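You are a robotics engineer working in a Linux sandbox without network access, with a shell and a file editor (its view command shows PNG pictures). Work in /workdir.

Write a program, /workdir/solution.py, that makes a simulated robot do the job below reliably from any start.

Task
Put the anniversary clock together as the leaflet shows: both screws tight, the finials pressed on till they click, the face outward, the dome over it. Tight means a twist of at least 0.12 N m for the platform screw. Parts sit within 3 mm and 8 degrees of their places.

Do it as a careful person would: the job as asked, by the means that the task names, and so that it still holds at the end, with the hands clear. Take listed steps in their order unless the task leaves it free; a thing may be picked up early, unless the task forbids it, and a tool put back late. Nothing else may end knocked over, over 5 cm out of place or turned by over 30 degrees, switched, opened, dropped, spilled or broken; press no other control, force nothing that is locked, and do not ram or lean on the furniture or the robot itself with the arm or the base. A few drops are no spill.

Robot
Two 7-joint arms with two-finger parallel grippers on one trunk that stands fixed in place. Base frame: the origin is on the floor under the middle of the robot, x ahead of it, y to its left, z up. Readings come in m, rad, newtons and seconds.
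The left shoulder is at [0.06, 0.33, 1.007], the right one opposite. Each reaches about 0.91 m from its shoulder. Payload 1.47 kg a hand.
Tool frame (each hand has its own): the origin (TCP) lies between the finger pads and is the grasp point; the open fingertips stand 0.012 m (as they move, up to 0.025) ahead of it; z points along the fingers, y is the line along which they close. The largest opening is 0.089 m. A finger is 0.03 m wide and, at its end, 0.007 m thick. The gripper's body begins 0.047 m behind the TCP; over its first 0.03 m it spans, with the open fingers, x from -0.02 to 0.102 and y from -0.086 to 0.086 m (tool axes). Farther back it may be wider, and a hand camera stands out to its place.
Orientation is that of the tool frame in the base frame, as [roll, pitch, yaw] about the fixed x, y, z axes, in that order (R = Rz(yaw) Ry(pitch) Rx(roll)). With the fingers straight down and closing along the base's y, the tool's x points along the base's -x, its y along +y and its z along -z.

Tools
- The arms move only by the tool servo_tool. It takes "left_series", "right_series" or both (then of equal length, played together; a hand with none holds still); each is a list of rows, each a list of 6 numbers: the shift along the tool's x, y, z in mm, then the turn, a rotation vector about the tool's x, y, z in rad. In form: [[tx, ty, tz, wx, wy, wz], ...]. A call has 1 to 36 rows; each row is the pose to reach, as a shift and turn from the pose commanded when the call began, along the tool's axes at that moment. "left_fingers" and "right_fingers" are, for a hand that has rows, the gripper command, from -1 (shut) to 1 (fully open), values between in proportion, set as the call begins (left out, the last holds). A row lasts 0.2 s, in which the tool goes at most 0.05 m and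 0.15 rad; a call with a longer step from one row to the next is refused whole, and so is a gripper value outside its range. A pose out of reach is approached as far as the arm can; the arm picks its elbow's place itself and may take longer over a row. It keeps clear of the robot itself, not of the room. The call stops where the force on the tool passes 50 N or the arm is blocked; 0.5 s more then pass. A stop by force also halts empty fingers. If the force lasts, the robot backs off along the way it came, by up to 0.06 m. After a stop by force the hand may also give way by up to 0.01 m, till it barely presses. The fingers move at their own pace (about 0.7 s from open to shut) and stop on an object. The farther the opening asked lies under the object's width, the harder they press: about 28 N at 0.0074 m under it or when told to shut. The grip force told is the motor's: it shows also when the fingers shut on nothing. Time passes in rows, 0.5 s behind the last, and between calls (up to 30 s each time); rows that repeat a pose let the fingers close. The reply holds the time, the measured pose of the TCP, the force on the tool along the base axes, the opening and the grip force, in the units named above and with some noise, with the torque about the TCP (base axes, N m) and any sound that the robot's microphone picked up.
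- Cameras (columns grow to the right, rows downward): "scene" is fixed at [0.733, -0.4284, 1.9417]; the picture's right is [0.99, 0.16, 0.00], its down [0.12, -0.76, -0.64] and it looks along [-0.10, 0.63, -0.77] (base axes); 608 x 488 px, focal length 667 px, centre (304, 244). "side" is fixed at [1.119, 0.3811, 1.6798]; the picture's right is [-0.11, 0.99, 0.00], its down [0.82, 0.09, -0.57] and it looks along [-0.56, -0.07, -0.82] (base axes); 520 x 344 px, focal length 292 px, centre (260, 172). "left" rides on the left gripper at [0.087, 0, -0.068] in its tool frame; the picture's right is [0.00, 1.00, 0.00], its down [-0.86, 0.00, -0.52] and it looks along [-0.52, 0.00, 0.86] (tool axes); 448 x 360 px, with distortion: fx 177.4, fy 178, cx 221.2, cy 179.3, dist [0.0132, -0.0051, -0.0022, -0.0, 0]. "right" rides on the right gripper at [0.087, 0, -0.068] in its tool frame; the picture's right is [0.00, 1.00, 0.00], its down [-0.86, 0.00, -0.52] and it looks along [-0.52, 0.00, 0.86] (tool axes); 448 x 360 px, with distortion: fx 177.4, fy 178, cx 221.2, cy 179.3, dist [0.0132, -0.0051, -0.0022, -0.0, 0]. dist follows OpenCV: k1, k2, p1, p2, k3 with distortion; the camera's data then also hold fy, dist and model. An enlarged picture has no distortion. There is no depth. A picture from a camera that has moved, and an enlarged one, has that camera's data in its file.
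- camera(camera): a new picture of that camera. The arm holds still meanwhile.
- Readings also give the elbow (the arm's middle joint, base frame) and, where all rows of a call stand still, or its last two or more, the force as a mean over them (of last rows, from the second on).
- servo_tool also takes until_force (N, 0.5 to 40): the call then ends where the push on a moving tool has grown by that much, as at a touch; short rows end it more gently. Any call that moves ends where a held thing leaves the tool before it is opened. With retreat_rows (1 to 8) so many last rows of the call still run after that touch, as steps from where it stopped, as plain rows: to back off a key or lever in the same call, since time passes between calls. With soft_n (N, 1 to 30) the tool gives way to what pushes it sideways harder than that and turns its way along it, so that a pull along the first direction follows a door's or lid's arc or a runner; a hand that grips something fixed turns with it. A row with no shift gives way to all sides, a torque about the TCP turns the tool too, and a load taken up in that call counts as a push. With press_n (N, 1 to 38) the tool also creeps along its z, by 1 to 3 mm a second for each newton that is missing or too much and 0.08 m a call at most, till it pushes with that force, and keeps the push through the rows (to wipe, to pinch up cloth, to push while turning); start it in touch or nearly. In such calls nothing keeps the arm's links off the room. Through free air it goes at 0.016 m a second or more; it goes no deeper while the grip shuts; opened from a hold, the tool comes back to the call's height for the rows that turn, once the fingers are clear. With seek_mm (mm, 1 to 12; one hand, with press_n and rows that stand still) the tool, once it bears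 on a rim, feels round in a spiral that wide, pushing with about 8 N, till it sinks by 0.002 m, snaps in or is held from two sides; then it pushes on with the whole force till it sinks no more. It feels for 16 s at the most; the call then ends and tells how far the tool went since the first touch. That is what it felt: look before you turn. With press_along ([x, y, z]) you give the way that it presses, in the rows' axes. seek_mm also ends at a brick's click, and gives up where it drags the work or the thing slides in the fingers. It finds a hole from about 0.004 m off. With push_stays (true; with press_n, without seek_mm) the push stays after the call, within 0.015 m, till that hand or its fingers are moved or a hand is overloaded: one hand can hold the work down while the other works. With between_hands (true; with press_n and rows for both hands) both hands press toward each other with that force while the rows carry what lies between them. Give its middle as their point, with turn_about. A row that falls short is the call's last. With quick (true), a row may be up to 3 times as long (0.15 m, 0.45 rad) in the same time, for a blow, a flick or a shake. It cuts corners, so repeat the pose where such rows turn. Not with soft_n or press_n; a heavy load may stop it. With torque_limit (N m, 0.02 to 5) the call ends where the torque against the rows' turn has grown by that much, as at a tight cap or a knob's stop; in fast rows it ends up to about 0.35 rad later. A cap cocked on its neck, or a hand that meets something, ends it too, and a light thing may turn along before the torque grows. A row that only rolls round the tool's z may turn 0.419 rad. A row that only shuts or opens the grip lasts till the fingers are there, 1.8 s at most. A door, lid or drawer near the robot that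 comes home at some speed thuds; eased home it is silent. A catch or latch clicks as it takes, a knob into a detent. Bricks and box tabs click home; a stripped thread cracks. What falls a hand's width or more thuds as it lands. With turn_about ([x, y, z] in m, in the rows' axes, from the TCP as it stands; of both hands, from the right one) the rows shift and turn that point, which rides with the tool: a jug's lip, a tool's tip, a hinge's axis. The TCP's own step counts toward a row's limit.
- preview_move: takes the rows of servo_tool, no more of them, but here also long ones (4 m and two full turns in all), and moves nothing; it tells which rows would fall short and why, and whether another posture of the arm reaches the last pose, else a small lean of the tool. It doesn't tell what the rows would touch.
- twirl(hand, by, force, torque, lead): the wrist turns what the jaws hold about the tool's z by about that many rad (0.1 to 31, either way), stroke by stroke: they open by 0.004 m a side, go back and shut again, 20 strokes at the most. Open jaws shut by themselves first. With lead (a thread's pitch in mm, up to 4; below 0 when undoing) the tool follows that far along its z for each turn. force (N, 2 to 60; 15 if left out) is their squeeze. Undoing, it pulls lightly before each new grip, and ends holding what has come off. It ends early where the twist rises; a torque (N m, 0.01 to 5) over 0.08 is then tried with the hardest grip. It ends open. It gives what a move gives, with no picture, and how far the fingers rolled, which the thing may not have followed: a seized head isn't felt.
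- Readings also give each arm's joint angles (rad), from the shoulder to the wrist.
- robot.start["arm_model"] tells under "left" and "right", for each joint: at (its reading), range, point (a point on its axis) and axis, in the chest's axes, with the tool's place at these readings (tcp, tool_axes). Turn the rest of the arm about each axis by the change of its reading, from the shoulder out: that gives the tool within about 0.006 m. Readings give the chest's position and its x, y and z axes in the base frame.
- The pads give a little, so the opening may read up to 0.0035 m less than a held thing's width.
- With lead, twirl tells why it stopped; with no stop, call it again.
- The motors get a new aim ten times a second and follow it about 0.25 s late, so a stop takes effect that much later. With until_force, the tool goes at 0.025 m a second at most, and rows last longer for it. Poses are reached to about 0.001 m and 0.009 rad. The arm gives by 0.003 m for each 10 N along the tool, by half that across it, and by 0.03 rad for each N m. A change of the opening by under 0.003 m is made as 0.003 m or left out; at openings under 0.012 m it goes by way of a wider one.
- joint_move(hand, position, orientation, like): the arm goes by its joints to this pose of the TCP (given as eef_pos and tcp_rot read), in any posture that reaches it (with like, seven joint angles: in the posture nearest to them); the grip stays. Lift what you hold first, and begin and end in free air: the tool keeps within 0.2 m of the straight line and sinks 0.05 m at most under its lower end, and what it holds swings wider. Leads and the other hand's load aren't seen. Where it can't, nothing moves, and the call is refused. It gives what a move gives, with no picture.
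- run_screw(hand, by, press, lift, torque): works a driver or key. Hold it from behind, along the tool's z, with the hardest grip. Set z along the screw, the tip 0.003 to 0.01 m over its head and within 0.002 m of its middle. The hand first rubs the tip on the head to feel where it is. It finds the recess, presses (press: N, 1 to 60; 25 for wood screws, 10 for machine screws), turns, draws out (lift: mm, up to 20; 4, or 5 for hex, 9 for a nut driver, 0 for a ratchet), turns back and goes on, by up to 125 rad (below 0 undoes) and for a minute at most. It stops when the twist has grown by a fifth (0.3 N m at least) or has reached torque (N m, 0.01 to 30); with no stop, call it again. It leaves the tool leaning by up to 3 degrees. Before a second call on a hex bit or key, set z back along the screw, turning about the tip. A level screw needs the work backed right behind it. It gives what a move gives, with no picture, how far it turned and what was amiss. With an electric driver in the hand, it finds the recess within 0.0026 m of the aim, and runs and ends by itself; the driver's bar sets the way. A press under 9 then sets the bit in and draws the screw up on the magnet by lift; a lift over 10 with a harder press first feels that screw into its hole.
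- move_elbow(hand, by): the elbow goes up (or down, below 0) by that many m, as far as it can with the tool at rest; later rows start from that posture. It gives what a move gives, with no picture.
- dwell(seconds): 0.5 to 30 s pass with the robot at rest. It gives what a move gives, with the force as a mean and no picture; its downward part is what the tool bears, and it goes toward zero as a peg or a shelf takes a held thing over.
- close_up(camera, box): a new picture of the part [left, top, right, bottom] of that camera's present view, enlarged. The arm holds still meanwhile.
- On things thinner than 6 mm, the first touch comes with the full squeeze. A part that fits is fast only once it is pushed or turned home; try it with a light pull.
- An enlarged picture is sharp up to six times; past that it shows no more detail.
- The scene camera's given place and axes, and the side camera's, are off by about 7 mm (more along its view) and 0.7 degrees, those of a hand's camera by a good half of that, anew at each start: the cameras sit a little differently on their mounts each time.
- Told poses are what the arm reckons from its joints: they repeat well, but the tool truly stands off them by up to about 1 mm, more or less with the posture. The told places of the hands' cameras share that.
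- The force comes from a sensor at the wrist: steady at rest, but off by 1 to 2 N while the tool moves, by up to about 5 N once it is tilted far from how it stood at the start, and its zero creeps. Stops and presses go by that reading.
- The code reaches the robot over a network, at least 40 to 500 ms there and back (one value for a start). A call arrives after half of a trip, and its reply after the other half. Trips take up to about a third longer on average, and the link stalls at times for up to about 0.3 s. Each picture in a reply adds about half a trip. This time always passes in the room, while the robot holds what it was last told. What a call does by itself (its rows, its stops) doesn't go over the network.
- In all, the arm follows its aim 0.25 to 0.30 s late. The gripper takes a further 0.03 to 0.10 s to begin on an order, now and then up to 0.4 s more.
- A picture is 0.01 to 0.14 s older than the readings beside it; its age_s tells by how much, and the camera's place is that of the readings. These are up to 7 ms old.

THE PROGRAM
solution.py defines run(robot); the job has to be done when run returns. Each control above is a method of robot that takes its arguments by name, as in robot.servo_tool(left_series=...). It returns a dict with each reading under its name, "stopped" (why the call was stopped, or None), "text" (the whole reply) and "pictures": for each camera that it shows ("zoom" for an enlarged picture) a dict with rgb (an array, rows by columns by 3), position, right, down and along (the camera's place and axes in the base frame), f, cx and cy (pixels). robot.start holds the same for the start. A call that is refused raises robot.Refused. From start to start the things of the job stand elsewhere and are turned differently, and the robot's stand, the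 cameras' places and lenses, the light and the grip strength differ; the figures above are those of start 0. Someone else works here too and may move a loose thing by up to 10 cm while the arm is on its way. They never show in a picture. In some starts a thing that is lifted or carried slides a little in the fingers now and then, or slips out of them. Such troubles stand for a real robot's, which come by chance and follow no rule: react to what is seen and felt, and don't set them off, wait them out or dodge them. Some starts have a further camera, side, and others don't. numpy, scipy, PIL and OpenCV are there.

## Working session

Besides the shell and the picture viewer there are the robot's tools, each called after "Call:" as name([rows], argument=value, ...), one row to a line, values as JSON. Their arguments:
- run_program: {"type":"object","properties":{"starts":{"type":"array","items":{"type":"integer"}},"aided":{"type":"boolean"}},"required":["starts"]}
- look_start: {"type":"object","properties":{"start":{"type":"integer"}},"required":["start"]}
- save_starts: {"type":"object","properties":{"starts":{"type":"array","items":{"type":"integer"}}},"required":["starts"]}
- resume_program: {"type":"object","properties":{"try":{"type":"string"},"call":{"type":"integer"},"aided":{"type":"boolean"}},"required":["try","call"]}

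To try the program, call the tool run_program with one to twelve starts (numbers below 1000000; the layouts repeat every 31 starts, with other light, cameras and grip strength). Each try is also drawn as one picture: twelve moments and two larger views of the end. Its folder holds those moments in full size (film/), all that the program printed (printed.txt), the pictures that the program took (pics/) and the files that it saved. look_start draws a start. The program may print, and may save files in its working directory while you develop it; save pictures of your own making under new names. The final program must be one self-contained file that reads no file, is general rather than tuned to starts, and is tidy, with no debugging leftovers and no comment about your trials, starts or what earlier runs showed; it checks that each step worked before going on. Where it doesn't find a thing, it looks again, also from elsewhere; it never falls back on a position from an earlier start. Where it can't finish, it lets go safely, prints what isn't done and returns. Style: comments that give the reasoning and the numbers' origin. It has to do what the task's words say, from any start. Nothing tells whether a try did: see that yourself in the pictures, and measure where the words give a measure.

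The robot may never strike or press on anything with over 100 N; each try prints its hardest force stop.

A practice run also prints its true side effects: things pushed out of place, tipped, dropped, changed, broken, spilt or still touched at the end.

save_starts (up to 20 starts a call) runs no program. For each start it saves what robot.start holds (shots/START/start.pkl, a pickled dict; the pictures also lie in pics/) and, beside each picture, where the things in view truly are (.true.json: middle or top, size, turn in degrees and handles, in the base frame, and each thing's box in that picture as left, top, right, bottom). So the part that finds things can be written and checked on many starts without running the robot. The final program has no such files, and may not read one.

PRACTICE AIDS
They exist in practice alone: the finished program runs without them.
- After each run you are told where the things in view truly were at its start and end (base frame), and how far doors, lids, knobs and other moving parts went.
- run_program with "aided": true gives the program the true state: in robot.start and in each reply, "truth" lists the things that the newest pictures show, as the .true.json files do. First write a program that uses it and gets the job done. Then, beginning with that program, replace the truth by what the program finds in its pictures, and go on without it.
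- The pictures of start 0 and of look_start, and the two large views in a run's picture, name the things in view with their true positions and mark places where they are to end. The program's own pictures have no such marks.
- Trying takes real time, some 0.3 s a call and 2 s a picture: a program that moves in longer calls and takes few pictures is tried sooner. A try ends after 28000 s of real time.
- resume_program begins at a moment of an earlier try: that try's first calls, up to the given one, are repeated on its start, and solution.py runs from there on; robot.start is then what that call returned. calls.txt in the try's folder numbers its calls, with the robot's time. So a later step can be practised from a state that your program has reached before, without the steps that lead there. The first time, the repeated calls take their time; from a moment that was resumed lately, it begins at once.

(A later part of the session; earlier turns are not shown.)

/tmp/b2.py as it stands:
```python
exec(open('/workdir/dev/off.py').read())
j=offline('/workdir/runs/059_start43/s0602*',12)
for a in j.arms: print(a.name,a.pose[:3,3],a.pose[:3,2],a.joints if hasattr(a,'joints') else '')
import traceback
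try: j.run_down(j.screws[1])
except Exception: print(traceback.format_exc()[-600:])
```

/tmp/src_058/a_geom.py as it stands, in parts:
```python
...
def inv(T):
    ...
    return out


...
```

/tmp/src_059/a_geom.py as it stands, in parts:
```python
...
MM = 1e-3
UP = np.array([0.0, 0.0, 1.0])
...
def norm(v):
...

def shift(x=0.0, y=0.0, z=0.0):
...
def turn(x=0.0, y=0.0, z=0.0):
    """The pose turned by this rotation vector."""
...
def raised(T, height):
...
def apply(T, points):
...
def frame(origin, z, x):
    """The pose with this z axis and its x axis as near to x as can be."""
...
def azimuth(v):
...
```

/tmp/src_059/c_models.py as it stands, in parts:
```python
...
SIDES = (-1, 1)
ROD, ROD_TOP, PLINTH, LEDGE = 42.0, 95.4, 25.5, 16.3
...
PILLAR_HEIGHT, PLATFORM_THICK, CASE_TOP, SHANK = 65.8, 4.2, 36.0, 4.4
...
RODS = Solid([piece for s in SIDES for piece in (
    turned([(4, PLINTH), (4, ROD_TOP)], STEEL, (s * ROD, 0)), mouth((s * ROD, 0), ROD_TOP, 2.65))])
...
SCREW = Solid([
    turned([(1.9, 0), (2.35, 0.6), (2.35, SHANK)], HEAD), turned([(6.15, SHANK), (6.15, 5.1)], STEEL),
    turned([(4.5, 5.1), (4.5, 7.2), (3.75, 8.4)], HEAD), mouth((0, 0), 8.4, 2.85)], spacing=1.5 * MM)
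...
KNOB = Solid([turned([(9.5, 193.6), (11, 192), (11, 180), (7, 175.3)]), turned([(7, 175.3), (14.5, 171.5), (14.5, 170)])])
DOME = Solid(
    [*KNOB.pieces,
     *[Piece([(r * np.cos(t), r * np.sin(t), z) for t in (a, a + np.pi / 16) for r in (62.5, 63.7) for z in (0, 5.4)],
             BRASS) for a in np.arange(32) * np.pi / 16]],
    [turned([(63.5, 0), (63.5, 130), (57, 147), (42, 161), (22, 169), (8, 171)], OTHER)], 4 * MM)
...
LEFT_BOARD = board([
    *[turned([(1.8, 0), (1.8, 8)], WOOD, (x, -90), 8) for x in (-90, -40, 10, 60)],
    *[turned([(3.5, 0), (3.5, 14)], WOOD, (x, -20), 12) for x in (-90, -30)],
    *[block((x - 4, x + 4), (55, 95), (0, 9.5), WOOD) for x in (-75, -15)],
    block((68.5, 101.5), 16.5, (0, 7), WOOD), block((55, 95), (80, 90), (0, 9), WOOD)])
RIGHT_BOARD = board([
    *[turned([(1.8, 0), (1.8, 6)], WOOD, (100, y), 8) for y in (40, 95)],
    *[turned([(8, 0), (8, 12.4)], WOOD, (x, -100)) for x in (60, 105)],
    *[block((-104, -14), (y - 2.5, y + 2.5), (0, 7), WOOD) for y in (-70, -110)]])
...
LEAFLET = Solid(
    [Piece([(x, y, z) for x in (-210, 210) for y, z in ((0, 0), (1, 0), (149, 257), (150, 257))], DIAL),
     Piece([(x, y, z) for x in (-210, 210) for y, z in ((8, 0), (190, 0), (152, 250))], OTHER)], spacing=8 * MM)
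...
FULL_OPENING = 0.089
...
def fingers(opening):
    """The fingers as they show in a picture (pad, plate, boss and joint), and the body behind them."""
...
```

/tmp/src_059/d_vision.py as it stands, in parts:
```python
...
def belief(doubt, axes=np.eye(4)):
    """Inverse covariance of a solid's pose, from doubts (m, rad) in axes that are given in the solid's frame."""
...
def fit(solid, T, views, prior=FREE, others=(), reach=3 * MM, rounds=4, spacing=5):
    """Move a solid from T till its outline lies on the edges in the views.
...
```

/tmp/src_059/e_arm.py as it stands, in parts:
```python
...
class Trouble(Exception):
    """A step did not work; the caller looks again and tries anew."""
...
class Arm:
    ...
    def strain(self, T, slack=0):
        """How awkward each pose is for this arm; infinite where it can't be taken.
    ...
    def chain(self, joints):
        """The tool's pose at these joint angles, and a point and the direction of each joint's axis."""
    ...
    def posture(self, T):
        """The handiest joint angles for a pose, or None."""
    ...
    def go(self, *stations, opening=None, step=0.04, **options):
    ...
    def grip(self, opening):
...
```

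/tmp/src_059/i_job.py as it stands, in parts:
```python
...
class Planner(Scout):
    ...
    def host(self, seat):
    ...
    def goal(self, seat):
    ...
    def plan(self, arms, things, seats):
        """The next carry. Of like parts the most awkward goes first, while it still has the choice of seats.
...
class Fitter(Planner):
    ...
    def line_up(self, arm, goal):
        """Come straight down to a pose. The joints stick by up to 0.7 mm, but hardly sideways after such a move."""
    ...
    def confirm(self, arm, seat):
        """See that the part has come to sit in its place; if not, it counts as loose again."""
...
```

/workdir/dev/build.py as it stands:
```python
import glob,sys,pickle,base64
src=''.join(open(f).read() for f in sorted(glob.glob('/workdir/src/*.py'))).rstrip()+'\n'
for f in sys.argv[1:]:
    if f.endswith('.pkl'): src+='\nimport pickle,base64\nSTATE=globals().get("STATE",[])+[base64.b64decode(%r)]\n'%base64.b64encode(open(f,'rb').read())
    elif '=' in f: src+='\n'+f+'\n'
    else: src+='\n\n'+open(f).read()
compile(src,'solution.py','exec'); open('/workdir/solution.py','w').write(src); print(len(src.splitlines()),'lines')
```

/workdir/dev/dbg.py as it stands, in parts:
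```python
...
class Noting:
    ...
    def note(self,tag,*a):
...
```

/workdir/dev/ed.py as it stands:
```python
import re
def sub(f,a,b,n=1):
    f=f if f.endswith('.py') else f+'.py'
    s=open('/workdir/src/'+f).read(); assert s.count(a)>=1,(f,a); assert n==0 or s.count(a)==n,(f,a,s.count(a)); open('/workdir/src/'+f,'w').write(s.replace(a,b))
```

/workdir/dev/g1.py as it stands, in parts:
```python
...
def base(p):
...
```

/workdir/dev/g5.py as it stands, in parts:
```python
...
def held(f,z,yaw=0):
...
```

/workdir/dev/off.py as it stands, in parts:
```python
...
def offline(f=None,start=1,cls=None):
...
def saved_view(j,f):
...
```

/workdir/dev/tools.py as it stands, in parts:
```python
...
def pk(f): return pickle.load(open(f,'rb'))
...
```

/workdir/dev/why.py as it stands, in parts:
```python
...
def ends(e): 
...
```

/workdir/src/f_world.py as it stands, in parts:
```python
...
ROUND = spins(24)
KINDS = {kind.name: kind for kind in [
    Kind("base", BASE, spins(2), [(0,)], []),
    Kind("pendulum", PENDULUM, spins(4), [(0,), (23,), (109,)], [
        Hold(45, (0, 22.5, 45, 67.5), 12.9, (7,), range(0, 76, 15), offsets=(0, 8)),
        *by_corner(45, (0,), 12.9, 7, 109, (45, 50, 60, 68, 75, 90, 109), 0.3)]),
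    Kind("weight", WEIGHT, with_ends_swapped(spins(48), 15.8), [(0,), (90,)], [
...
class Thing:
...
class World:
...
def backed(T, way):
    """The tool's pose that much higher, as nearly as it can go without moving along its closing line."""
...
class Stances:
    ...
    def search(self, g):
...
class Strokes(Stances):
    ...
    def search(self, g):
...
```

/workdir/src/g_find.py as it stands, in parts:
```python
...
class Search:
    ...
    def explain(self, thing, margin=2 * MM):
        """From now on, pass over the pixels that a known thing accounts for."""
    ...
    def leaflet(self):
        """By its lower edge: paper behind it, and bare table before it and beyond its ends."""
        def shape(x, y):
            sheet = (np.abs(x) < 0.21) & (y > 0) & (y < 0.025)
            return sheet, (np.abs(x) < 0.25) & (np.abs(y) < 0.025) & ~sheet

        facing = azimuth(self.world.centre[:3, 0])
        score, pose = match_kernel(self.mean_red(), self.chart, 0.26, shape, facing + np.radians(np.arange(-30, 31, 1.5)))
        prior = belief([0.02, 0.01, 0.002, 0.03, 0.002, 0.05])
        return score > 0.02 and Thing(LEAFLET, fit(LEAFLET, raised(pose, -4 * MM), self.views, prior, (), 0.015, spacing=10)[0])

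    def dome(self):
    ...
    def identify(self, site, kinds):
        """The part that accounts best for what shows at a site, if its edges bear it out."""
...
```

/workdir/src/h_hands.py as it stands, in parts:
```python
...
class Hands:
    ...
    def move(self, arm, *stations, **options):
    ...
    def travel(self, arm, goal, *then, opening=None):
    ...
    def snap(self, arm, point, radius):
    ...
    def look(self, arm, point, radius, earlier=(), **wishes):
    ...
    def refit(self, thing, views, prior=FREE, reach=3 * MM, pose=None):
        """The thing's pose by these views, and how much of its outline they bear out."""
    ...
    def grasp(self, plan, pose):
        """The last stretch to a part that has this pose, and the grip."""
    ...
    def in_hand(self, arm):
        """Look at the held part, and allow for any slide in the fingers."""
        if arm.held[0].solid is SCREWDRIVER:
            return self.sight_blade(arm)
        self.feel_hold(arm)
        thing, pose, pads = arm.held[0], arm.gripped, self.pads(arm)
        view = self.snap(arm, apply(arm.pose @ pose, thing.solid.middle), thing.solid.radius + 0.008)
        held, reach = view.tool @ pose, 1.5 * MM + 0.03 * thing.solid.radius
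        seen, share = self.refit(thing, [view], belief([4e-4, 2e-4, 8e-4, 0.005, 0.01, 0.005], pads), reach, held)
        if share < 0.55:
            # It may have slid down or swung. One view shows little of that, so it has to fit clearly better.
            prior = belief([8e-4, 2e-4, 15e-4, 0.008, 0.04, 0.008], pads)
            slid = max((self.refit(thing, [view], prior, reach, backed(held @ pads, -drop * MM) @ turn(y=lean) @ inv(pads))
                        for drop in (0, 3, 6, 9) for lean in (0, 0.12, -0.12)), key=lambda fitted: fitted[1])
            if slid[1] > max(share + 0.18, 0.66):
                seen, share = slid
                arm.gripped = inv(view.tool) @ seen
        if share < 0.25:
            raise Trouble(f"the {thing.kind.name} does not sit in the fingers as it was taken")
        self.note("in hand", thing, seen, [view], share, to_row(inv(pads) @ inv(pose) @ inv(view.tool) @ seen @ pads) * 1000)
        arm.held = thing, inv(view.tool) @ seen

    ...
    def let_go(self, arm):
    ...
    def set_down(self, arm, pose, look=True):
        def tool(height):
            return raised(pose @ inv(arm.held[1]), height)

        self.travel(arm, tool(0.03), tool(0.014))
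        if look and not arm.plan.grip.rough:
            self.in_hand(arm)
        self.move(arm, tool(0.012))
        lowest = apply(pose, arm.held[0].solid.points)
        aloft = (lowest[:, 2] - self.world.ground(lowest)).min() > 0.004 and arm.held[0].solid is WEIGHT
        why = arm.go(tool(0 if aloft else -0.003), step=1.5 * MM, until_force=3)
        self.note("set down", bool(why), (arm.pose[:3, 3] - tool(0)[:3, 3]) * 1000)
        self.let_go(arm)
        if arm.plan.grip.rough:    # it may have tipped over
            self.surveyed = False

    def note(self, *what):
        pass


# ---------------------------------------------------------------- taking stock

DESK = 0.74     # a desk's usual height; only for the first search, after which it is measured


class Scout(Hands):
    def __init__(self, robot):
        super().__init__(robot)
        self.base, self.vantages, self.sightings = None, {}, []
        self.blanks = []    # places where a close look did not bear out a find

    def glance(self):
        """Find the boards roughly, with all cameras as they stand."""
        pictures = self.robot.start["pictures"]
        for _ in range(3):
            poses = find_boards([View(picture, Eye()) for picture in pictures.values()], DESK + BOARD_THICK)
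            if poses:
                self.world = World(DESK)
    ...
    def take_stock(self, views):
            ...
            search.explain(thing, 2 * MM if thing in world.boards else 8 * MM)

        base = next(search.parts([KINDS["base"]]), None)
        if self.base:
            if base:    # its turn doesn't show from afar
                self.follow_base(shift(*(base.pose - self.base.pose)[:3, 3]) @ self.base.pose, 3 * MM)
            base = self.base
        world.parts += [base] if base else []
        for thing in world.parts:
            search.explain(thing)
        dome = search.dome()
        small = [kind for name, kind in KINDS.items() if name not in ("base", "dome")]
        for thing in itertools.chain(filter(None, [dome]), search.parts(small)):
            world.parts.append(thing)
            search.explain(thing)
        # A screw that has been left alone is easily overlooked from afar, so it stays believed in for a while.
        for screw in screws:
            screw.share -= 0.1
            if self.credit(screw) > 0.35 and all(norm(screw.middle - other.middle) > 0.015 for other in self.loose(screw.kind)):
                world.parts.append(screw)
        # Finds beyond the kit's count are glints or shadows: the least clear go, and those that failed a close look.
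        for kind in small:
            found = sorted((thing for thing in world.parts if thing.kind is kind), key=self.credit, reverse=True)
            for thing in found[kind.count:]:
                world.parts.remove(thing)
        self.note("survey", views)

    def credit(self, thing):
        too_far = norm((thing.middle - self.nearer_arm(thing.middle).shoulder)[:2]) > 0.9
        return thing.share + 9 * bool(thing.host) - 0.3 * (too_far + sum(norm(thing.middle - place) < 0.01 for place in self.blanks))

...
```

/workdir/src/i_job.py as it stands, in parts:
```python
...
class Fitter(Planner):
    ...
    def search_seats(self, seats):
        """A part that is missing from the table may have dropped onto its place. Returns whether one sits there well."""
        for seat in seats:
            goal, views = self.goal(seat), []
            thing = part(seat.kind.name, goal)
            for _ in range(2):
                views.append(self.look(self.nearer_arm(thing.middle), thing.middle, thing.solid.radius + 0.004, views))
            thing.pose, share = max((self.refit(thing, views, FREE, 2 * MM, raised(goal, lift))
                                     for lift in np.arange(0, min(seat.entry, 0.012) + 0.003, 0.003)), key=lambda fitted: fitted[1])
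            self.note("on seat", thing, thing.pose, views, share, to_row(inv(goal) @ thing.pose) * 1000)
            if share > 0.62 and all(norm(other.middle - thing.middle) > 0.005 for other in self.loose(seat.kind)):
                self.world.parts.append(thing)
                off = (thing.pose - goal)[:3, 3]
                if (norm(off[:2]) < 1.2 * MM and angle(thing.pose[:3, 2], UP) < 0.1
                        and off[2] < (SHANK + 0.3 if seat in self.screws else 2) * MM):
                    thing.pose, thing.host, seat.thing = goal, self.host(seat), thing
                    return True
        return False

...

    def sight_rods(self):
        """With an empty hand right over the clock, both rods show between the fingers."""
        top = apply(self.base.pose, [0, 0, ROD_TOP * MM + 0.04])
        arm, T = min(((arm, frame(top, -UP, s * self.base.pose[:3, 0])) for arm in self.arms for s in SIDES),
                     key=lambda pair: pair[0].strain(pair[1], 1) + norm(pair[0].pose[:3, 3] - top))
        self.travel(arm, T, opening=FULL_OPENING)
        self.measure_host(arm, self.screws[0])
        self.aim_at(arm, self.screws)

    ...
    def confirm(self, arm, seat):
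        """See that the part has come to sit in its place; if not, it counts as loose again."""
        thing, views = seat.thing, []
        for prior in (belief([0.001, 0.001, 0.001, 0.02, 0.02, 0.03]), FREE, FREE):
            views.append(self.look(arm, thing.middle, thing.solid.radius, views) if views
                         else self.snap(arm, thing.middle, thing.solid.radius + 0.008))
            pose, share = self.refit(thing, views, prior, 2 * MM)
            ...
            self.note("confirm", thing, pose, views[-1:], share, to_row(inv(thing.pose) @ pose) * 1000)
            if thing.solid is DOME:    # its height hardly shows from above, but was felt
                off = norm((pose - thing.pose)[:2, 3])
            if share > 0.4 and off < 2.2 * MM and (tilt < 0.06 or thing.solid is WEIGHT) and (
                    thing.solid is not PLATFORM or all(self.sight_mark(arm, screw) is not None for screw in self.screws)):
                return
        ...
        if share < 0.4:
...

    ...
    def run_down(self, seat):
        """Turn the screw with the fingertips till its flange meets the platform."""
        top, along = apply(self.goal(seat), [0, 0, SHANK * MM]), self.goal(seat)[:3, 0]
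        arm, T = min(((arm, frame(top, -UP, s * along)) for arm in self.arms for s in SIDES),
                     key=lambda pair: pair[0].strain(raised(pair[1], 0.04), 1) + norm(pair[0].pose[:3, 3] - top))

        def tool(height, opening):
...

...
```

```bash
cd /workdir; sed -n 60,229p src/e_arm.py
```

```text
        T[:3, :3] = Rotation.from_euler("xyz", self.reading("tcp_rot")).as_matrix()
        return T

    @property
    def opening(self):
        return float(np.clip(self.reading("gripper_width"), 0, FULL_OPENING))

    # The wrist's last two axes cross 247 mm behind the TCP, and the forearm ends 76 mm aside from there.
    def wrist(self, T):
        z = T[..., :3, 2]
        hub = T[..., :3, 3] - 0.247 * z
        aside = hub - self.shoulder
        aside = aside - z * (aside * z).sum(-1, keepdims=True)
        return hub - 0.076 * aside / np.maximum(lengths(aside), 1e-6)[..., None]

    def neutral_x(self, position, z):
        """Where the tool's x points with the last joint at zero: away from the shoulder, swung along with z."""
        out = (position - 0.247 * z - self.shoulder) * [1, 1, 0]
        out = out / lengths(out)[..., None]
        return out - (z - UP) * ((out * z).sum(-1) / np.maximum(1 - z[..., 2], 1e-6))[..., None]

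    def twist(self, T):
        z, x = T[..., :3, 2], T[..., :3, 0]
        u = self.neutral_x(T[..., :3, 3], z)
        return np.arctan2((cross(u, x) * z).sum(-1), (u * x).sum(-1))

    def strain(self, T, slack=0):
        """How awkward each pose is for this arm; infinite where it can't be taken.

        Plans keep off the limits; slack (up to 1) gives that margin back, for poses that came out a little off.
        """
        wrist, twist = self.wrist(T), np.abs(self.twist(T))
        span, out = lengths(wrist - self.shoulder), lengths((wrist - self.shoulder)[..., :2])
        inward = -(T[..., :2, 2] * (wrist - self.shoulder)[..., :2]).sum(-1) / out
        # The room behind the robot is out of sight and may be tight, so the elbow stays over the robot's own stand.
        bend = np.arccos(np.clip((UPPER_ARM ** 2 + span ** 2 - FOREARM ** 2) / (2 * UPPER_ARM * span), -1, 1))
        back = -UPPER_ARM * np.cos(np.arctan2((wrist - self.shoulder)[..., 2], out) + bend)
        possible = ((span < ARM_SPAN + 0.008 * slack) & (out > 0.19 - 0.02 * slack) & (twist < WRIST_LIMIT + 0.1 * slack)
                    & (inward < 0.8 + 0.1 * slack) & (T[..., 2, 2] < 0.1 + 0.1 * slack) & (back < self.rear + 0.03 * slack))
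        return np.where(possible, np.maximum(span - 0.6, 0) * 12 + 0.08 * twist + np.maximum(twist - 2.3, 0)
                        + np.maximum(0.26 - out, 0) * 10 + np.maximum(inward, 0), np.inf)

    def posed(self, position, z, twist):
        position, z = np.asarray(position, float), unit(z)
        return frame(position, z, self.neutral_x(position, z)) @ turn(z=twist)

    def chain(self, joints):
        """The tool's pose at these joint angles, and a point and the direction of each joint's axis."""
        T, points, axes = self.chest, [], []
        for point, axis, angle_from_model in zip(self.model["point"], self.model["axis"], joints - self.model["at"]):
            points.append(apply(T, point))
            axes.append(T[:3, :3] @ axis)
            T = T @ shift(*point) @ turn(*unit(axis) * angle_from_model) @ shift(*-point)
        x, _, z = self.model["tool_axes"]
        return T @ frame(self.model["tcp"], z, x), np.array(points), np.array(axes)

    def solve(self, T, joints, pulls=(0, 0, 0)):
        """The least change of the joints that gives a pose, which is how rows are followed; None if it is out of reach.

        Each pull is a step that also draws the elbow up, the forearm's roll to zero and all joints off their limits.
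        """
        low, high = self.model["range"].T
        low = np.where(np.arange(7) == 3, STRAIGHT_ELBOW, low)
        margin = np.minimum(np.minimum(joints - low, high - joints) - 0.02, 0.1 if any(pulls) else 0.03)
        for pull in pulls:
            tool, points, axes = self.chain(joints)
            error = np.r_[T[:3, 3] - tool[:3, 3], 0.3 * to_row(T @ inv(tool))[3:]]
            J = np.vstack([cross(axes, tool[:3, 3] - points).T, 0.3 * axes.T])
            wish = 3 * (np.clip(joints, low + 0.3, high - 0.3) - joints) - joints * [0, 0, 0.3, 0, 0.5, 0, 0]
            wish[:3] += 9 * cross(axes[:3], points[3] - points[:3])[:, 2]
            wish *= pull
            step = wish + J.T @ np.linalg.solve(J @ J.T + 1e-4 * np.eye(6), error - J @ wish)
            joints = joints + step / max(norm(step) / 0.4, 1)
        return joints if norm(error) < 3 * MM and (np.minimum(joints - low, high - joints) > margin).all() else None

    def posture(self, T):
        """The handiest joint angles for a pose, or None."""
        out = self.wrist(T) - self.shoulder
        lean = np.arctan2(T[:3, 2] @ unit(out * [1, 1, 0]), -T[2, 2])
        mirror = self.model["axis"][0, 2]
        guess = np.array([mirror * azimuth(out), 0.5, 0, 1.8, 0, 0.8 - lean, mirror * self.twist(T)])
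        guesses = [guess]
        if T[2, 2] > -0.1:    # a level hand that points sideways needs the forearm rolled a quarter turn
            guesses += [np.r_[guess[:4], 1.4 * s, 1.5, last] for s in SIDES for last in (-1.5, 1.5)]
        for guess in guesses:
            joints = self.solve(T, guess, [0.55] * 26 + [0.2] * 2 + [0] * 3)
            if joints is not None and joints[5] > WRIST_BACK and abs(joints[2]) < ELBOW_ASIDE:
                return joints
        return None

    def swing_to(self, joints):
        T = self.chain(joints)[0]
        with warnings.catch_warnings():    # at a pitch of 90 degrees any of the equal sets of angles will do
            warnings.simplefilter("ignore")
            angles = Rotation.from_matrix(T[:3, :3]).as_euler("xyz").tolist()
        try:
            why = self.use("joint_move", hand=self.name, position=T[:3, 3].tolist(), orientation=angles, like=joints.tolist())
        except NoWay:    # rows lead the hand the same way, if not into the same posture
            why = self.go(*[self.chain(between_them)[0] for between_them in np.linspace(self.reading("joint angles"), joints, 9)[1:]])
        if why:
            raise Stuck(f"the {self.name} arm stopped: {why}")

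    def play(self, poses, opening=None, **options):
        """Go through the poses. Returns why the arm stopped short, or None.

        Rows count from the commanded pose, which isn't told. The tool scatters round it, so it is carried
        on from call to call and drawn toward each reading: the more, the longer the way that led there.
        """
        poses = list(poses)
        if opening is not None:
            options[f"{self.name}_fingers"] = float(np.clip(2 * opening / FULL_OPENING - 1, -1, 1))
        while poses:
            here, doubt, rows = inv(self.aim), self.doubt, []
            while poses and len(rows) < 36:
                row = to_row(here @ poses[0])
                rows.append([float(v) for v in row * [1000, 1000, 1000, 1, 1, 1]])
                last = poses.pop(0)
            why = self.use("servo_tool", **{f"{self.name}_series": rows}, **options)
            if why:
                return why
            off = to_row(inv(last) @ self.pose)
            if "press_n" not in options and norm(off[:3]) < 3 * MM:
                doubt += (0.003 * norm((here @ last)[:3, 3])) ** 2 + 1e-8
                trust = doubt / (doubt + STICK ** 2)
                self.aim, self.doubt = last @ from_row(off * np.repeat([trust, 0.35], 3)), (1 - trust) * doubt
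        return None

    def use(self, tool, **arguments):
        why = self.link.call(tool, **arguments)
        self.aim, self.doubt = self.pose, STICK ** 2
        if self.held and "left the tool" in (why or ""):
            thing, self.held = self.held[0], None
            raise Trouble(f"the {thing.kind.name} slipped out of the {self.name} hand")
        return why

    def go(self, *stations, opening=None, step=0.04, **options):
        poses = [self.aim]
        for T in stations:
            poses += between(poses[-1], T, step)
        return self.play(poses[1:] + poses[-1:], opening, **options)

    def nudge(self, way):
        """Shift the commanded pose, however far a push holds the tool off it."""
        row = [float(v) for v in way @ self.pose[:3, :3] / MM] + [0, 0, 0]
        self.use("servo_tool", **{f"{self.name}_series": [row, row]})

    def grip(self, opening):
        self.play([self.aim], opening)


class Link:
    """The robot, and the newest readings that it gave."""

    def __init__(self, robot):
        self.robot, self.reply, self.sounds = robot, robot.start, ""

    def call(self, tool, **arguments):
        """Run a tool that moves; returns why it ended early, or None."""
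        try:
            self.reply = getattr(self.robot, tool)(**arguments)
        except self.robot.Refused as refusal:
            raise NoWay(f"{tool} was refused: {refusal}")
        self.sounds += str(self.reply.get("heard", ""))
        return self.reply["stopped"] or next((key for key in self.reply if "out of reach" in key), None)

    @property
    def clicked(self):
        return "snap" in self.sounds or "click" in self.sounds
```

```bash
cd /workdir; export OMP_NUM_THREADS=1 OPENBLAS_NUM_THREADS=1
cat > /tmp/b4.py <<'E'
exec(open('/workdir/dev/off.py').read())
for r in sorted(glob.glob('/workdir/runs/05[4789]_start*')):
    seen=[]
    for f in sorted(glob.glob(r+'/s0*.pkl')+glob.glob(r+'/s1*.pkl')):
        s=pk(f); W=World(s['table']); W.boards=[Thing(b,T) for b,T in zip((LEFT_BOARD,RIGHT_BOARD),s['boards'])]
        L=inv(W.centre)@s['scenery'][0]; v=np.r_[L[:2,3]*1000,np.degrees(azimuth(L[:3,0]))].round(0)
        if not seen or norm(v-seen[-1])>8: seen.append(v)
    print(r[14:],*seen)
E
python /tmp/b4.py; grep -n "LEAFLET" src/c_models.py | head; sed -n 1,150p src/f_world.py | grep -n "class Kind" -A45 | head -120
```

```text
054_start0 [ 10. 178.  -2.]
054_start1 [-110.  185.   -3.]
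054_start10 [-80. 196.  -2.]
054_start17 [-10. 196.   1.] [-155.  196.    1.] [-10. 196.   1.]
054_start3 [-65. 188.   2.]
054_start6 [-53. 215.  12.]
057_start0 [ 10. 178.  -2.]
057_start1 [-110.  185.   -3.]
057_start10 [-80. 196.  -2.]
057_start12 [ 66. 213.   2.]
057_start17 [-10. 196.   1.]
057_start2 [ -3. 194.  -1.]
057_start3 [-65. 188.   2.]
057_start5 [101. 236.  13.]
058_start1 [-110.  185.   -3.]
058_start12 [ 66. 214.   2.]
058_start2 [ -3. 194.  -1.]
058_start3 [-65. 188.   2.]
058_start4 [-132.  245.  -12.]
058_start5 [101. 236.  13.]
058_start6 [-53. 215.  12.]
058_start7 [-34. 217.  -6.]
059_start11 [-18. 212.   4.]
059_start34 [-65. 188.   2.]
059_start35 [-133.  245.  -12.]
059_start36 [102. 236.  13.]
059_start38 [-34. 217.  -6.]
059_start43 [ 66. 213.   2.]
059_start8 [104. 228.   9.]
059_start9 [-64. 208.  -3.]
106:LEAFLET = Solid(
68:class Kind:
69-    """symmetry: the turns that leave the part looking the same.
70-
71-    rests: the ways it can lie on a flat top, the handiest first: each as the tilt of its axis and
72-    the azimuth, in its own frame, of the side that is then uppermost (degrees).
73-    """
74-
75-    def __init__(self, name, solid, symmetry, rests, holds):
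76-        self.name, self.solid, self.symmetry, self.holds = name, solid, symmetry, holds
77-        self.count = {"weight": 4, "pillar": 2, "screw": 2, "finial": 2}.get(name, 1)
78-        self.round, self.rests = len(symmetry) > 4, [self.resting(*rest) for rest in rests]
79-
80-    def resting(self, tilt, side=0):
81-        """The pose in which it lies like that at height zero, with its middle over the origin."""
82-        T = turn(y=-np.radians(tilt)) @ turn(z=-np.radians(side))
83-        return shift(*-apply(T, self.solid.middle)[:2], -apply(T, self.solid.points)[:, 2].min()) @ T
84-
85-    def nearest_rest(self, pose):
86-        """Number of the rest that a pose is most like."""
87-        ups = (pose @ self.symmetry)[:, 2, :3]
88-        return int(np.argmax([(ups @ rest[2, :3]).max() for rest in self.rests]))
89-
90-    @functools.cached_property
91-    def grips(self):
92-        return [grip for hold in self.holds for grip in hold.grips(self.solid)]
93-
94-
95-def with_ends_swapped(turns, height):
96-    return np.concatenate([turns, turns @ shift(z=height * MM) @ turn(y=np.pi)])
97-
98-
99-ROUND = spins(24)
100-KINDS = {kind.name: kind for kind in [
101-    Kind("base", BASE, spins(2), [(0,)], []),
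102-    Kind("pendulum", PENDULUM, spins(4), [(0,), (23,), (109,)], [
103-        Hold(45, (0, 22.5, 45, 67.5), 12.9, (7,), range(0, 76, 15), offsets=(0, 8)),
104-        *by_corner(45, (0,), 12.9, 7, 109, (45, 50, 60, 68, 75, 90, 109), 0.3)]),
105-    Kind("weight", WEIGHT, with_ends_swapped(spins(48), 15.8), [(0,), (90,)], [
106-        Hold(7.9, (90,), 16, (5.5, 4), (0, 8, 15, 30, 45, 60, 75, 90), offsets=(0, 9, 11.5)), EndHold(15.8)]),
107-    Kind("pillar", PILLAR, with_ends_swapped(ROUND, PILLAR_HEIGHT), [(0,), (90,)], [
108-        Hold(PILLAR_HEIGHT - 2, (90,), 15.2, (16,), (0,), offsets=(0,)),
109-        Hold(38, (90,), 13.8, (5,), (60, 75, 90), 0.3, (0,)),
110-        *by_corner(38, (90,), 15.2, 7.9, 90, (30, 38, 45, 53), 0.3), EndHold(PILLAR_HEIGHT)]),
111-    Kind("platform", PLATFORM, spins(2), [(0,), (90, 90), (150, 90)], [
112-        Hold(2.1, (90,), 28, (6, 3, 1.3), (0, 10, 20, 30, 45), offsets=(0, 11)),
113-        *[hold for x in (0, 10, 22) for hold in by_corner(2.1, (90,), 28, 2.1, 0, (20, 30, 40, 50), 0.9 + x / 10, x)],
```

```bash
cd /workdir; grep -n "DOME\|KNOB\|PLINTH\|LEDGE\|^DISC\|^RODS" src/c_models.py src/f_world.py | head -20; sed -n '/^DOME/,/^$/p' src/c_models.py | head -20; for s in 34 35 38 43 8 9; do grep -h "dome" runs/059_start$s/log.txt | grep "in hand\|confirm\|lowered" | cut -c1-150; done
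```

```text
src/c_models.py:5:ROD, ROD_TOP, PLINTH, LEDGE = 42.0, 95.4, 25.5, 16.3
src/c_models.py:10:DISC = Solid([turned([(70.8, 0), (70.8, 6), (66.8, 10)], sides=96), turned([(66.8, 8), (66.8, LEDGE)], sides=64),
src/c_models.py:11:              turned([(58.7, LEDGE), (58.7, 23), (56.2, PLINTH)], sides=64), block(15, 15, (PLINTH, 32.5))])
src/c_models.py:12:RODS = Solid([piece for s in SIDES for piece in (
src/c_models.py:13:    turned([(4, PLINTH), (4, ROD_TOP)], STEEL, (s * ROD, 0)), mouth((s * ROD, 0), ROD_TOP, 2.65))])
src/c_models.py:57:KNOB = Solid([turned([(9.5, 193.6), (11, 192), (11, 180), (7, 175.3)]), turned([(7, 175.3), (14.5, 171.5), (14.5, 170)])])
src/c_models.py:58:DOME = Solid(
src/c_models.py:59:    [*KNOB.pieces,
src/f_world.py:130:    Kind("dome", DOME, ROUND, [(0,)], [Hold(186, (90,), 22, (8, 5), range(0, 61, 15))])]}
DOME = Solid(
    [*KNOB.pieces,
     *[Piece([(r * np.cos(t), r * np.sin(t), z) for t in (a, a + np.pi / 16) for r in (62.5, 63.7) for z in (0, 5.4)],
             BRASS) for a in np.arange(32) * np.pi / 16]],
    [turned([(63.5, 0), (63.5, 130), (57, 147), (42, 161), (22, 169), (8, 171)], OTHER)], 4 * MM)

#1075 t=1741 in hand dome [ 603.2   35.9 1015.6] tilt 0.6 0.963 [-0.25 -0.03 -0.3   2.99 -0.57  1.73]
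#1085 t=1758 in hand dome [604.2  35.7 874.9] tilt 0.2 0.9259 [-0.2   0.   -0.28  0.09 -1.58  0.05]
#1095 t=1775 confirm dome [602.6  36.5 852.1] tilt 0.4 1.0 [-0.18 -0.38 -1.42  8.6   5.51 -0.  ]
#1528 t=2294 in hand dome [ 665.9  174.  1016.7] tilt 0.4 0.6875 [-0.14  0.   -0.02  1.03 -0.71  1.03]
#1538 t=2311 in hand dome [668.1 174.2 875.3] tilt 0.5 0.8824 [-0.07  0.   -0.   -0.39  7.37 -0.39]
#1548 t=2328 confirm dome [667.6 176.1 851.7] tilt 0.6 0.8333 [ 0.02 -0.12 -2.23  9.59  4.47  0.  ]
#1385 t=2382 in hand dome [ 654.1  116.3 1014.8] tilt 0.3 0.8378 [-0.17  0.   -0.28 -1.04  0.59 -1.04]
#1395 t=2401 in hand dome [649.9 119.3 874.3] tilt 0.9 0.963 [ -0.18  -0.02   0.31   0.06 -19.67   0.06]
#1402 t=2416 confirm dome [652.5 119.8 851.6] tilt 0.5 1.0 [ -1.49   0.1   -1.44 -10.2    0.97   0.  ]
#1128 t=1679 in hand dome [ 651.3   72.2 1015.7] tilt 0.4 0.8571 [-0.06 -0.01  0.29  0.58  4.87  0.34]
#1138 t=1696 in hand dome [649.6  70.6 874.8] tilt 1.7 0.8214 [ -0.05   0.01   0.43  -3.34 -27.23  -1.94]
#1149 t=1714 confirm dome [651.6  72.8 852.2] tilt 0.1 0.8919 [ 0.3   0.14 -1.41  0.73 -0.07  0.  ]
#630 t=1178 in hand dome [782.4  -8.1 852. ] tilt 0.0 0.7143 [-0.12 -0.02 -0.43  0.22  2.21  0.12]
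#1136 t=1990 in hand dome [ 641.1  110.9 1013.8] tilt 0.4 0.9655 [0.04 0.02 0.39 2.88 3.3  1.67]
#1145 t=2006 in hand dome [636.7 110.9 873.6] tilt 2.2 0.8519 [ -0.02   0.07   0.54  -5.23 -35.76  -3.04]
#1154 t=2040 confirm dome [640.3 111.4 851.4] tilt 0.1 0.975 [ 0.47 -0.25 -1.26  0.81 -2.4   0.  ]
#1131 t=2058 in hand dome [ 654.5 -429.2  851.3] tilt 0.6 0.9565 [-0.11 -0.02 -0.47  0.38  5.51  0.1 ]
#1287 t=2325 in hand dome [ 653.8   73.3 1015.2] tilt 0.7 1.0 [-0.33  0.01 -0.78  0.59 12.82  0.34]
#1297 t=2346 in hand dome [649.1  72.3 873.5] tilt 2.1 0.9643 [ -0.27   0.03  -0.87  -2.48 -19.44  -1.44]
#1309 t=2370 confirm dome [650.4  73.4 852. ] tilt 0.3 0.9737 [ 0.5  -0.08 -1.3  -3.86  7.23  0.  ]
```

```bash
cd /workdir; export OMP_NUM_THREADS=1 OPENBLAS_NUM_THREADS=1
cat > /tmp/e1.py <<'E'
exec(open('/workdir/dev/ed.py').read())
sub('g_find','''        """By its lower edge: paper behind it, and bare table before it and beyond its ends."""''',
'''        """By its lower edge: paper behind it, and bare table before it and beyond its ends; or where it was, if that fits."""''')
sub('g_find','''        prior = belief([0.02, 0.01, 0.002, 0.03, 0.002, 0.05])
        return score > 0.02 and Thing(LEAFLET, fit(LEAFLET, raised(pose, -4 * MM), self.views, prior, (), 0.015, spacing=10)[0])
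''','''        prior, guesses = belief([0.02, 0.01, 0.002, 0.03, 0.002, 0.05]), [raised(pose, -4 * MM)] * bool(score > 0.02)
        for known in self.world.scenery:
            if fit(LEAFLET, known.pose, self.views, belief([0.002] * 3 + [0.005] * 3), (), 4 * MM, spacing=10)[1] > 0.25:
                return known
        return next((Thing(LEAFLET, fit(LEAFLET, T, self.views, prior, (), 0.015, spacing=10)[0]) for T in guesses), None)
''')
E
cat > /tmp/b5.py <<'E'
exec(open('/workdir/dev/off.py').read())
for r,n,st,good in (('059_start38','n0803',7,'n0510'),('059_start38','n0697',7,'n0510'),('059_start35','n0590',4,'n0590'),('059_start36','n0645',5,'n0645')):
    fs=sorted(glob.glob('/workdir/runs/%s/%s_pan*.pkl'%(r,n)))[:6]; j=offline(pk(fs[0]),st); views=[saved_view(j,f) for f in fs]
    G=pk('/workdir/runs/%s/%s_pan0.pkl'%(r,good))['world']['scenery'][0]
    for T in (G,j.world.scenery[0].pose,shift(.06,0,0)@G,shift(0,.08,0)@G):
        print(r,n,(T[:3,3]*1000).round(),round(fit(LEAFLET,T,views,belief([0.002] * 3 + [0.005] * 3), (), 4 * MM, spacing=10)[1],2))
E
python /tmp/b5.py
```

```text
059_start38 n0803 [892.  99. 744.] 0.95
059_start38 n0803 [ 442. -300.  741.] 0.11
059_start38 n0803 [952.  99. 744.] 0.26
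059_start38 n0803 [892. 179. 744.] 0.39
059_start38 n0697 [892.  99. 744.] 0.89
059_start38 n0697 [893.  99. 743.] 0.9
059_start38 n0697 [952.  99. 744.] 0.21
059_start38 n0697 [892. 179. 744.] 0.19
059_start35 n0590 [914. 307. 745.] 0.9
059_start35 n0590 [914. 307. 745.] 0.9
059_start35 n0590 [974. 307. 745.] 0.16
059_start35 n0590 [914. 387. 745.] 0.21
059_start36 n0645 [912.  -6. 745.] 0.79
059_start36 n0645 [912.  -6. 745.] 0.79
059_start36 n0645 [972.  -6. 745.] 0.14
059_start36 n0645 [912.  74. 745.] 0.08
```

```bash
cd /workdir; export OMP_NUM_THREADS=1 OPENBLAS_NUM_THREADS=1
cat > /tmp/e1.py <<'E'
exec(open('/workdir/dev/ed.py').read())
sub('g_find','''        """By its lower edge: paper behind it, and bare table before it and beyond its ends."""''',
'''        """By its lower edge: paper behind it, and bare table before it and beyond its ends; unless its last place fits better."""''')
sub('g_find','''        prior = belief([0.02, 0.01, 0.002, 0.03, 0.002, 0.05])
        return score > 0.02 and Thing(LEAFLET, fit(LEAFLET, raised(pose, -4 * MM), self.views, prior, (), 0.015, spacing=10)[0])
''','''        guesses = [known.pose for known in self.world.scenery] + [raised(pose, -4 * MM)] * bool(score > 0.02)
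        fits = [fit(LEAFLET, T, self.views, belief([0.02, 0.01, 0.002, 0.03, 0.002, 0.05]), (), 0.015, spacing=10) for T in guesses]
        pose, share = max(fits, key=lambda fitted: fitted[1], default=(None, 0))
        return share > 0.4 and Thing(LEAFLET, pose)
''')
sub('h_hands','''        for thing in world.parts:
            search.explain(thing)
        dome = search.dome()
        small = [kind for name, kind in KINDS.items() if name not in ("base", "dome")]
        for thing in itertools.chain(filter(None, [dome]), search.parts(small)):
            world.parts.append(thing)
            search.explain(thing)
''','''        for thing in world.parts:
            search.explain(thing)
        for spin in ROUND[:12] if base and not self.base else ():    # so far, its rods may stand anywhere round it
            search.explain(Thing(RODS, base.pose @ spin))
        self.enter(search, [search.dome()])
        self.find_small_parts(search, screws)
        self.note("survey", views)

    def enter(self, search, finds):
        for thing in filter(None, finds):
            self.world.parts.append(thing)
            search.explain(thing)

    def missing(self):
        return [kind for name, kind in KINDS.items()
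                if name not in ("base", "dome") and sum(thing.kind is kind for thing in self.world.parts) < kind.count]

    def find_small_parts(self, search, screws):
        parts, untouched = self.world.parts, [weights.copy() for weights in search.open]
        self.enter(search, search.parts(self.missing()))
''')
sub('h_hands','''                world.parts.append(screw)
        # Finds beyond the kit's count are glints or shadows: the least clear go, and those that failed a close look.
        for kind in small:
            found = sorted((thing for thing in world.parts if thing.kind is kind), key=self.credit, reverse=True)
            for thing in found[kind.count:]:
                world.parts.remove(thing)
        self.note("survey", views)
''','''                parts.append(screw)
        # Of finds beyond the kit's count the least clear go, and those that failed a close look.
        extras = [thing for kind in KINDS.values() for thing in
                  sorted((thing for thing in parts if thing.kind is kind), key=self.credit, reverse=True)[kind.count:]]
        parts[:] = [thing for thing in parts if thing not in extras]
        # Most are glints or shadows, but a part of brass may have been taken for another.
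        search.open = untouched
        for thing in parts if self.missing() else ():
            search.explain(thing)
        self.enter(search, (search.identify(thing.middle, self.missing()) for thing in extras if thing.solid is not SCREW))
''')
sub('h_hands','''        seen, share = self.refit(thing, [view], belief([4e-4, 2e-4, 8e-4, 0.005, 0.01, 0.005], pads), reach, held)
''','''        sway = 1e-4 if thing.solid is DOME else 0.005    # its faint ring, far down, tells less than the pads do
        seen, share = self.refit(thing, [view], belief([4e-4, 2e-4, 8e-4, sway, 2 * sway, sway], pads), reach, held)
''')
sub('h_hands','''            prior = belief([8e-4, 2e-4, 15e-4, 0.008, 0.04, 0.008], pads)
            slid = max((self.refit(thing, [view], prior, reach, backed(held @ pads, -drop * MM) @ turn(y=lean) @ inv(pads))
                        for drop in (0, 3, 6, 9) for lean in (0, 0.12, -0.12)), key=lambda fitted: fitted[1])
''','''            prior = belief([8e-4, 2e-4, 15e-4, 1.6 * sway, 8 * sway, 1.6 * sway], pads)
            slid = max((self.refit(thing, [view], prior, reach, backed(held @ pads, -drop * MM) @ turn(y=lean) @ inv(pads))
                        for drop in (0, 3, 6, 9) for lean in (0, 24 * sway, -24 * sway)), key=lambda fitted: fitted[1])
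''')
sub('i_job','''                        and off[2] < (SHANK + 0.3 if seat in self.screws else 2) * MM):''','''                        and -MM < off[2] < (SHANK + 0.3 if seat in self.screws else 2) * MM):''')
sub('i_job','''    def sight_rods(self):
        """With an empty hand right over the clock, both rods show between the fingers."""
        top = apply(self.base.pose, [0, 0, ROD_TOP * MM + 0.04])
        arm, T = min(((arm, frame(top, -UP, s * self.base.pose[:3, 0])) for arm in self.arms for s in SIDES),
                     key=lambda pair: pair[0].strain(pair[1], 1) + norm(pair[0].pose[:3, 3] - top))
        self.travel(arm, T, opening=FULL_OPENING)
''','''    def straight_over(self, point):
        """The handiest arm and pose for fingers that point down at a place on the clock, and close across the rods' line."""
        def cost(arm, T):
            return (arm.strain(raised(T, 0.04), 1) + norm(arm.pose[:3, 3] - point)
                    + 9 * any(arm.posture(raised(T, height)) is None for height in (0.02, 0.06)))

        return min(((arm, frame(point, -UP, s * self.base.pose[:3, 0])) for arm in self.arms for s in SIDES),
                   key=lambda pair: cost(*pair))

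    def sight_rods(self):
        """With an empty hand right over the clock, both rods show between the fingers."""
        arm, T = self.straight_over(apply(self.base.pose, [0, 0, ROD_TOP * MM]))
        self.travel(arm, raised(T, 0.04), opening=FULL_OPENING)
''')
sub('i_job','''        top, along = apply(self.goal(seat), [0, 0, SHANK * MM]), self.goal(seat)[:3, 0]
        arm, T = min(((arm, frame(top, -UP, s * along)) for arm in self.arms for s in SIDES),
                     key=lambda pair: pair[0].strain(raised(pair[1], 0.04), 1) + norm(pair[0].pose[:3, 3] - top))
''','''        arm, T = self.straight_over(apply(self.goal(seat), [0, 0, SHANK * MM]))
''')
sub('i_job','''        self.let_go(arm)
        thing.pose, thing.host, seat.thing = self.goal(seat) @ spin, self.host(seat), thing
        seat.snug = name == "finial" and self.link.clicked
        if name != "screw":
            self.confirm(arm, seat)
''','''        self.let_go(arm)
        if name == "dome":
            self.centre_dome(arm, self.goal(seat) @ spin)
        thing.pose, thing.host, seat.thing = self.goal(seat) @ spin, self.host(seat), thing
        seat.snug = name == "finial" and self.link.clicked
        if name not in ("screw", "dome"):
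            self.confirm(arm, seat)

    def centre_dome(self, arm, goal):
        """The dome has 3.8 mm of play round the plinth. Once it stands, its knob shows well how far it is off."""
        for patience in (1.2, 1.5, 2.0, 2.5):
            view = self.snap(arm, apply(goal, KNOB.middle), 0.025)
            pose, share = fit(KNOB, goal, [view], belief([0.003, 0.003, 2e-4, 1e-4, 1e-4, 1e-3]), reach=4 * MM)
            self.note("knob", Thing(KNOB, goal), pose, [view], share, (pose - goal)[:3, 3] * 1000)
            if share < 0.4:
                break
            if norm((pose - goal)[:2, 3]) < patience * MM:
                return
            self.move(arm, backed(pose @ arm.plan.grip.pose, 0.012), step=0.008)
            self.grasp(arm.plan, pose)
            self.line_up(arm, raised(goal @ inv(arm.held[1]), 0.003))
            arm.go(raised(goal @ inv(arm.held[1]), -0.003), step=MM, until_force=4)
            self.let_go(arm)
        raise Trouble("the dome does not stand in its place")
''')
sub('i_job','''            if thing.solid is DOME:    # its height hardly shows from above, but was felt
                off = norm((pose - thing.pose)[:2, 3])
''','')
E
python /tmp/e1.py; python dev/build.py dev/dbg.py KEEP=1 MAXT=7
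cat > /tmp/b6.py <<'E'
exec(open('/workdir/dev/off.py').read())
import sys
for r,n,st in (('059_start38','n0803',7),('059_start36','n0268',5),('059_start35','n0092',4)):
    fs=sorted(glob.glob('/workdir/runs/%s/%s_pan*.pkl'%(r,n)))[:6]; j=offline(pk(fs[0]),st); views=[saved_view(j,f) for f in fs]
    if n=='n0803': j.world.scenery[0].pose=pk('/workdir/runs/%s/%s_pan0.pkl'%(r,'n0510'))['world']['scenery'][0]
    if n=='n0092': j.base=None
    VERBOSE=0;t0=time.time(); j.take_stock(views); print(r,n,j.world.scenery[0].middle,'%.0fs'%(time.time()-t0),[k.name for k in j.missing()],['%s %s %.2f'%(t.kind.name,(t.middle*1000).round(),t.share) for t in j.world.parts if not t.host and t.kind.name in('screw','weight','finial')])
E
python /tmp/b6.py; python /tmp/b2.py | tail -3; rm -f n0*.jpg
```

```text
3136 lines
059_start38 n0803 [0.99 0.09 0.87] 14s [] ['finial [ 590. -330.  753.] 0.91', 'finial [ 696. -299.  753.] 0.97', 'screw [ 921. -376.  744.] 0.90']
059_start36 n0268 [1.   0.02 0.87] 10s [] ['weight [553. 240. 748.] 0.92', 'finial [ 583. -340.  753.] 0.87', 'weight [580. 369. 756.] 0.94', 'weight [559. 522. 756.] 0.92', 'finial [ 748. -284.  754.] 0.93', 'screw [ 544. -329.  744.] 0.64', 'screw [ 631. -153.  752.] 0.67', 'weight [682. 307. 763.] 0.55']
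059_start35 n0092 [1.01 0.28 0.87] 18s [] ['weight [540. 430. 749.] 0.82', 'weight [569. 640. 748.] 0.92', 'finial [ 651. -209.  754.] 0.96', 'weight [553. 465. 756.] 0.73', 'finial [ 595. -129.  755.] 0.99', 'weight [598. 596. 756.] 1.00', 'screw [592.  27. 745.] 0.57', 'screw [ 669. -245.  752.] 0.90']
    raise Trouble("the screw does not stand in its hole")
Trouble: the screw does not stand in its hole
```

```bash
cd /workdir; rm -rf /tmp/src_060; cp -r src /tmp/src_060; df -h /workdir | tail -1; du -sh runs; free -m; ps aux --sort=-rss | head -5 | cut -c1-150
```

```text
/dev/vda        252G   18G   64G  22% /
17G	runs
               total        used        free      shared  buff/cache   available
Mem:            3984         378        3352          13         527        3605
Swap:              0           0           0
USER       PID %CPU %MEM    VSZ   RSS TTY      STAT START   TIME COMMAND
root         1  0.5  0.3  67356 15408 ?        S<Ll 01:10   5:15 /process_api --firecracker-init --addr 0.0.0.0:2024 --max-ws-buffer-size 32768 --bloc
agent    11976  0.0  0.1   7112  4224 ?        R    17:52   0:00 ps aux --sort=-rss
agent      990  0.0  0.0   6008  3416 ?        Ss   01:11   0:00 bash /dev/fd/3
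```

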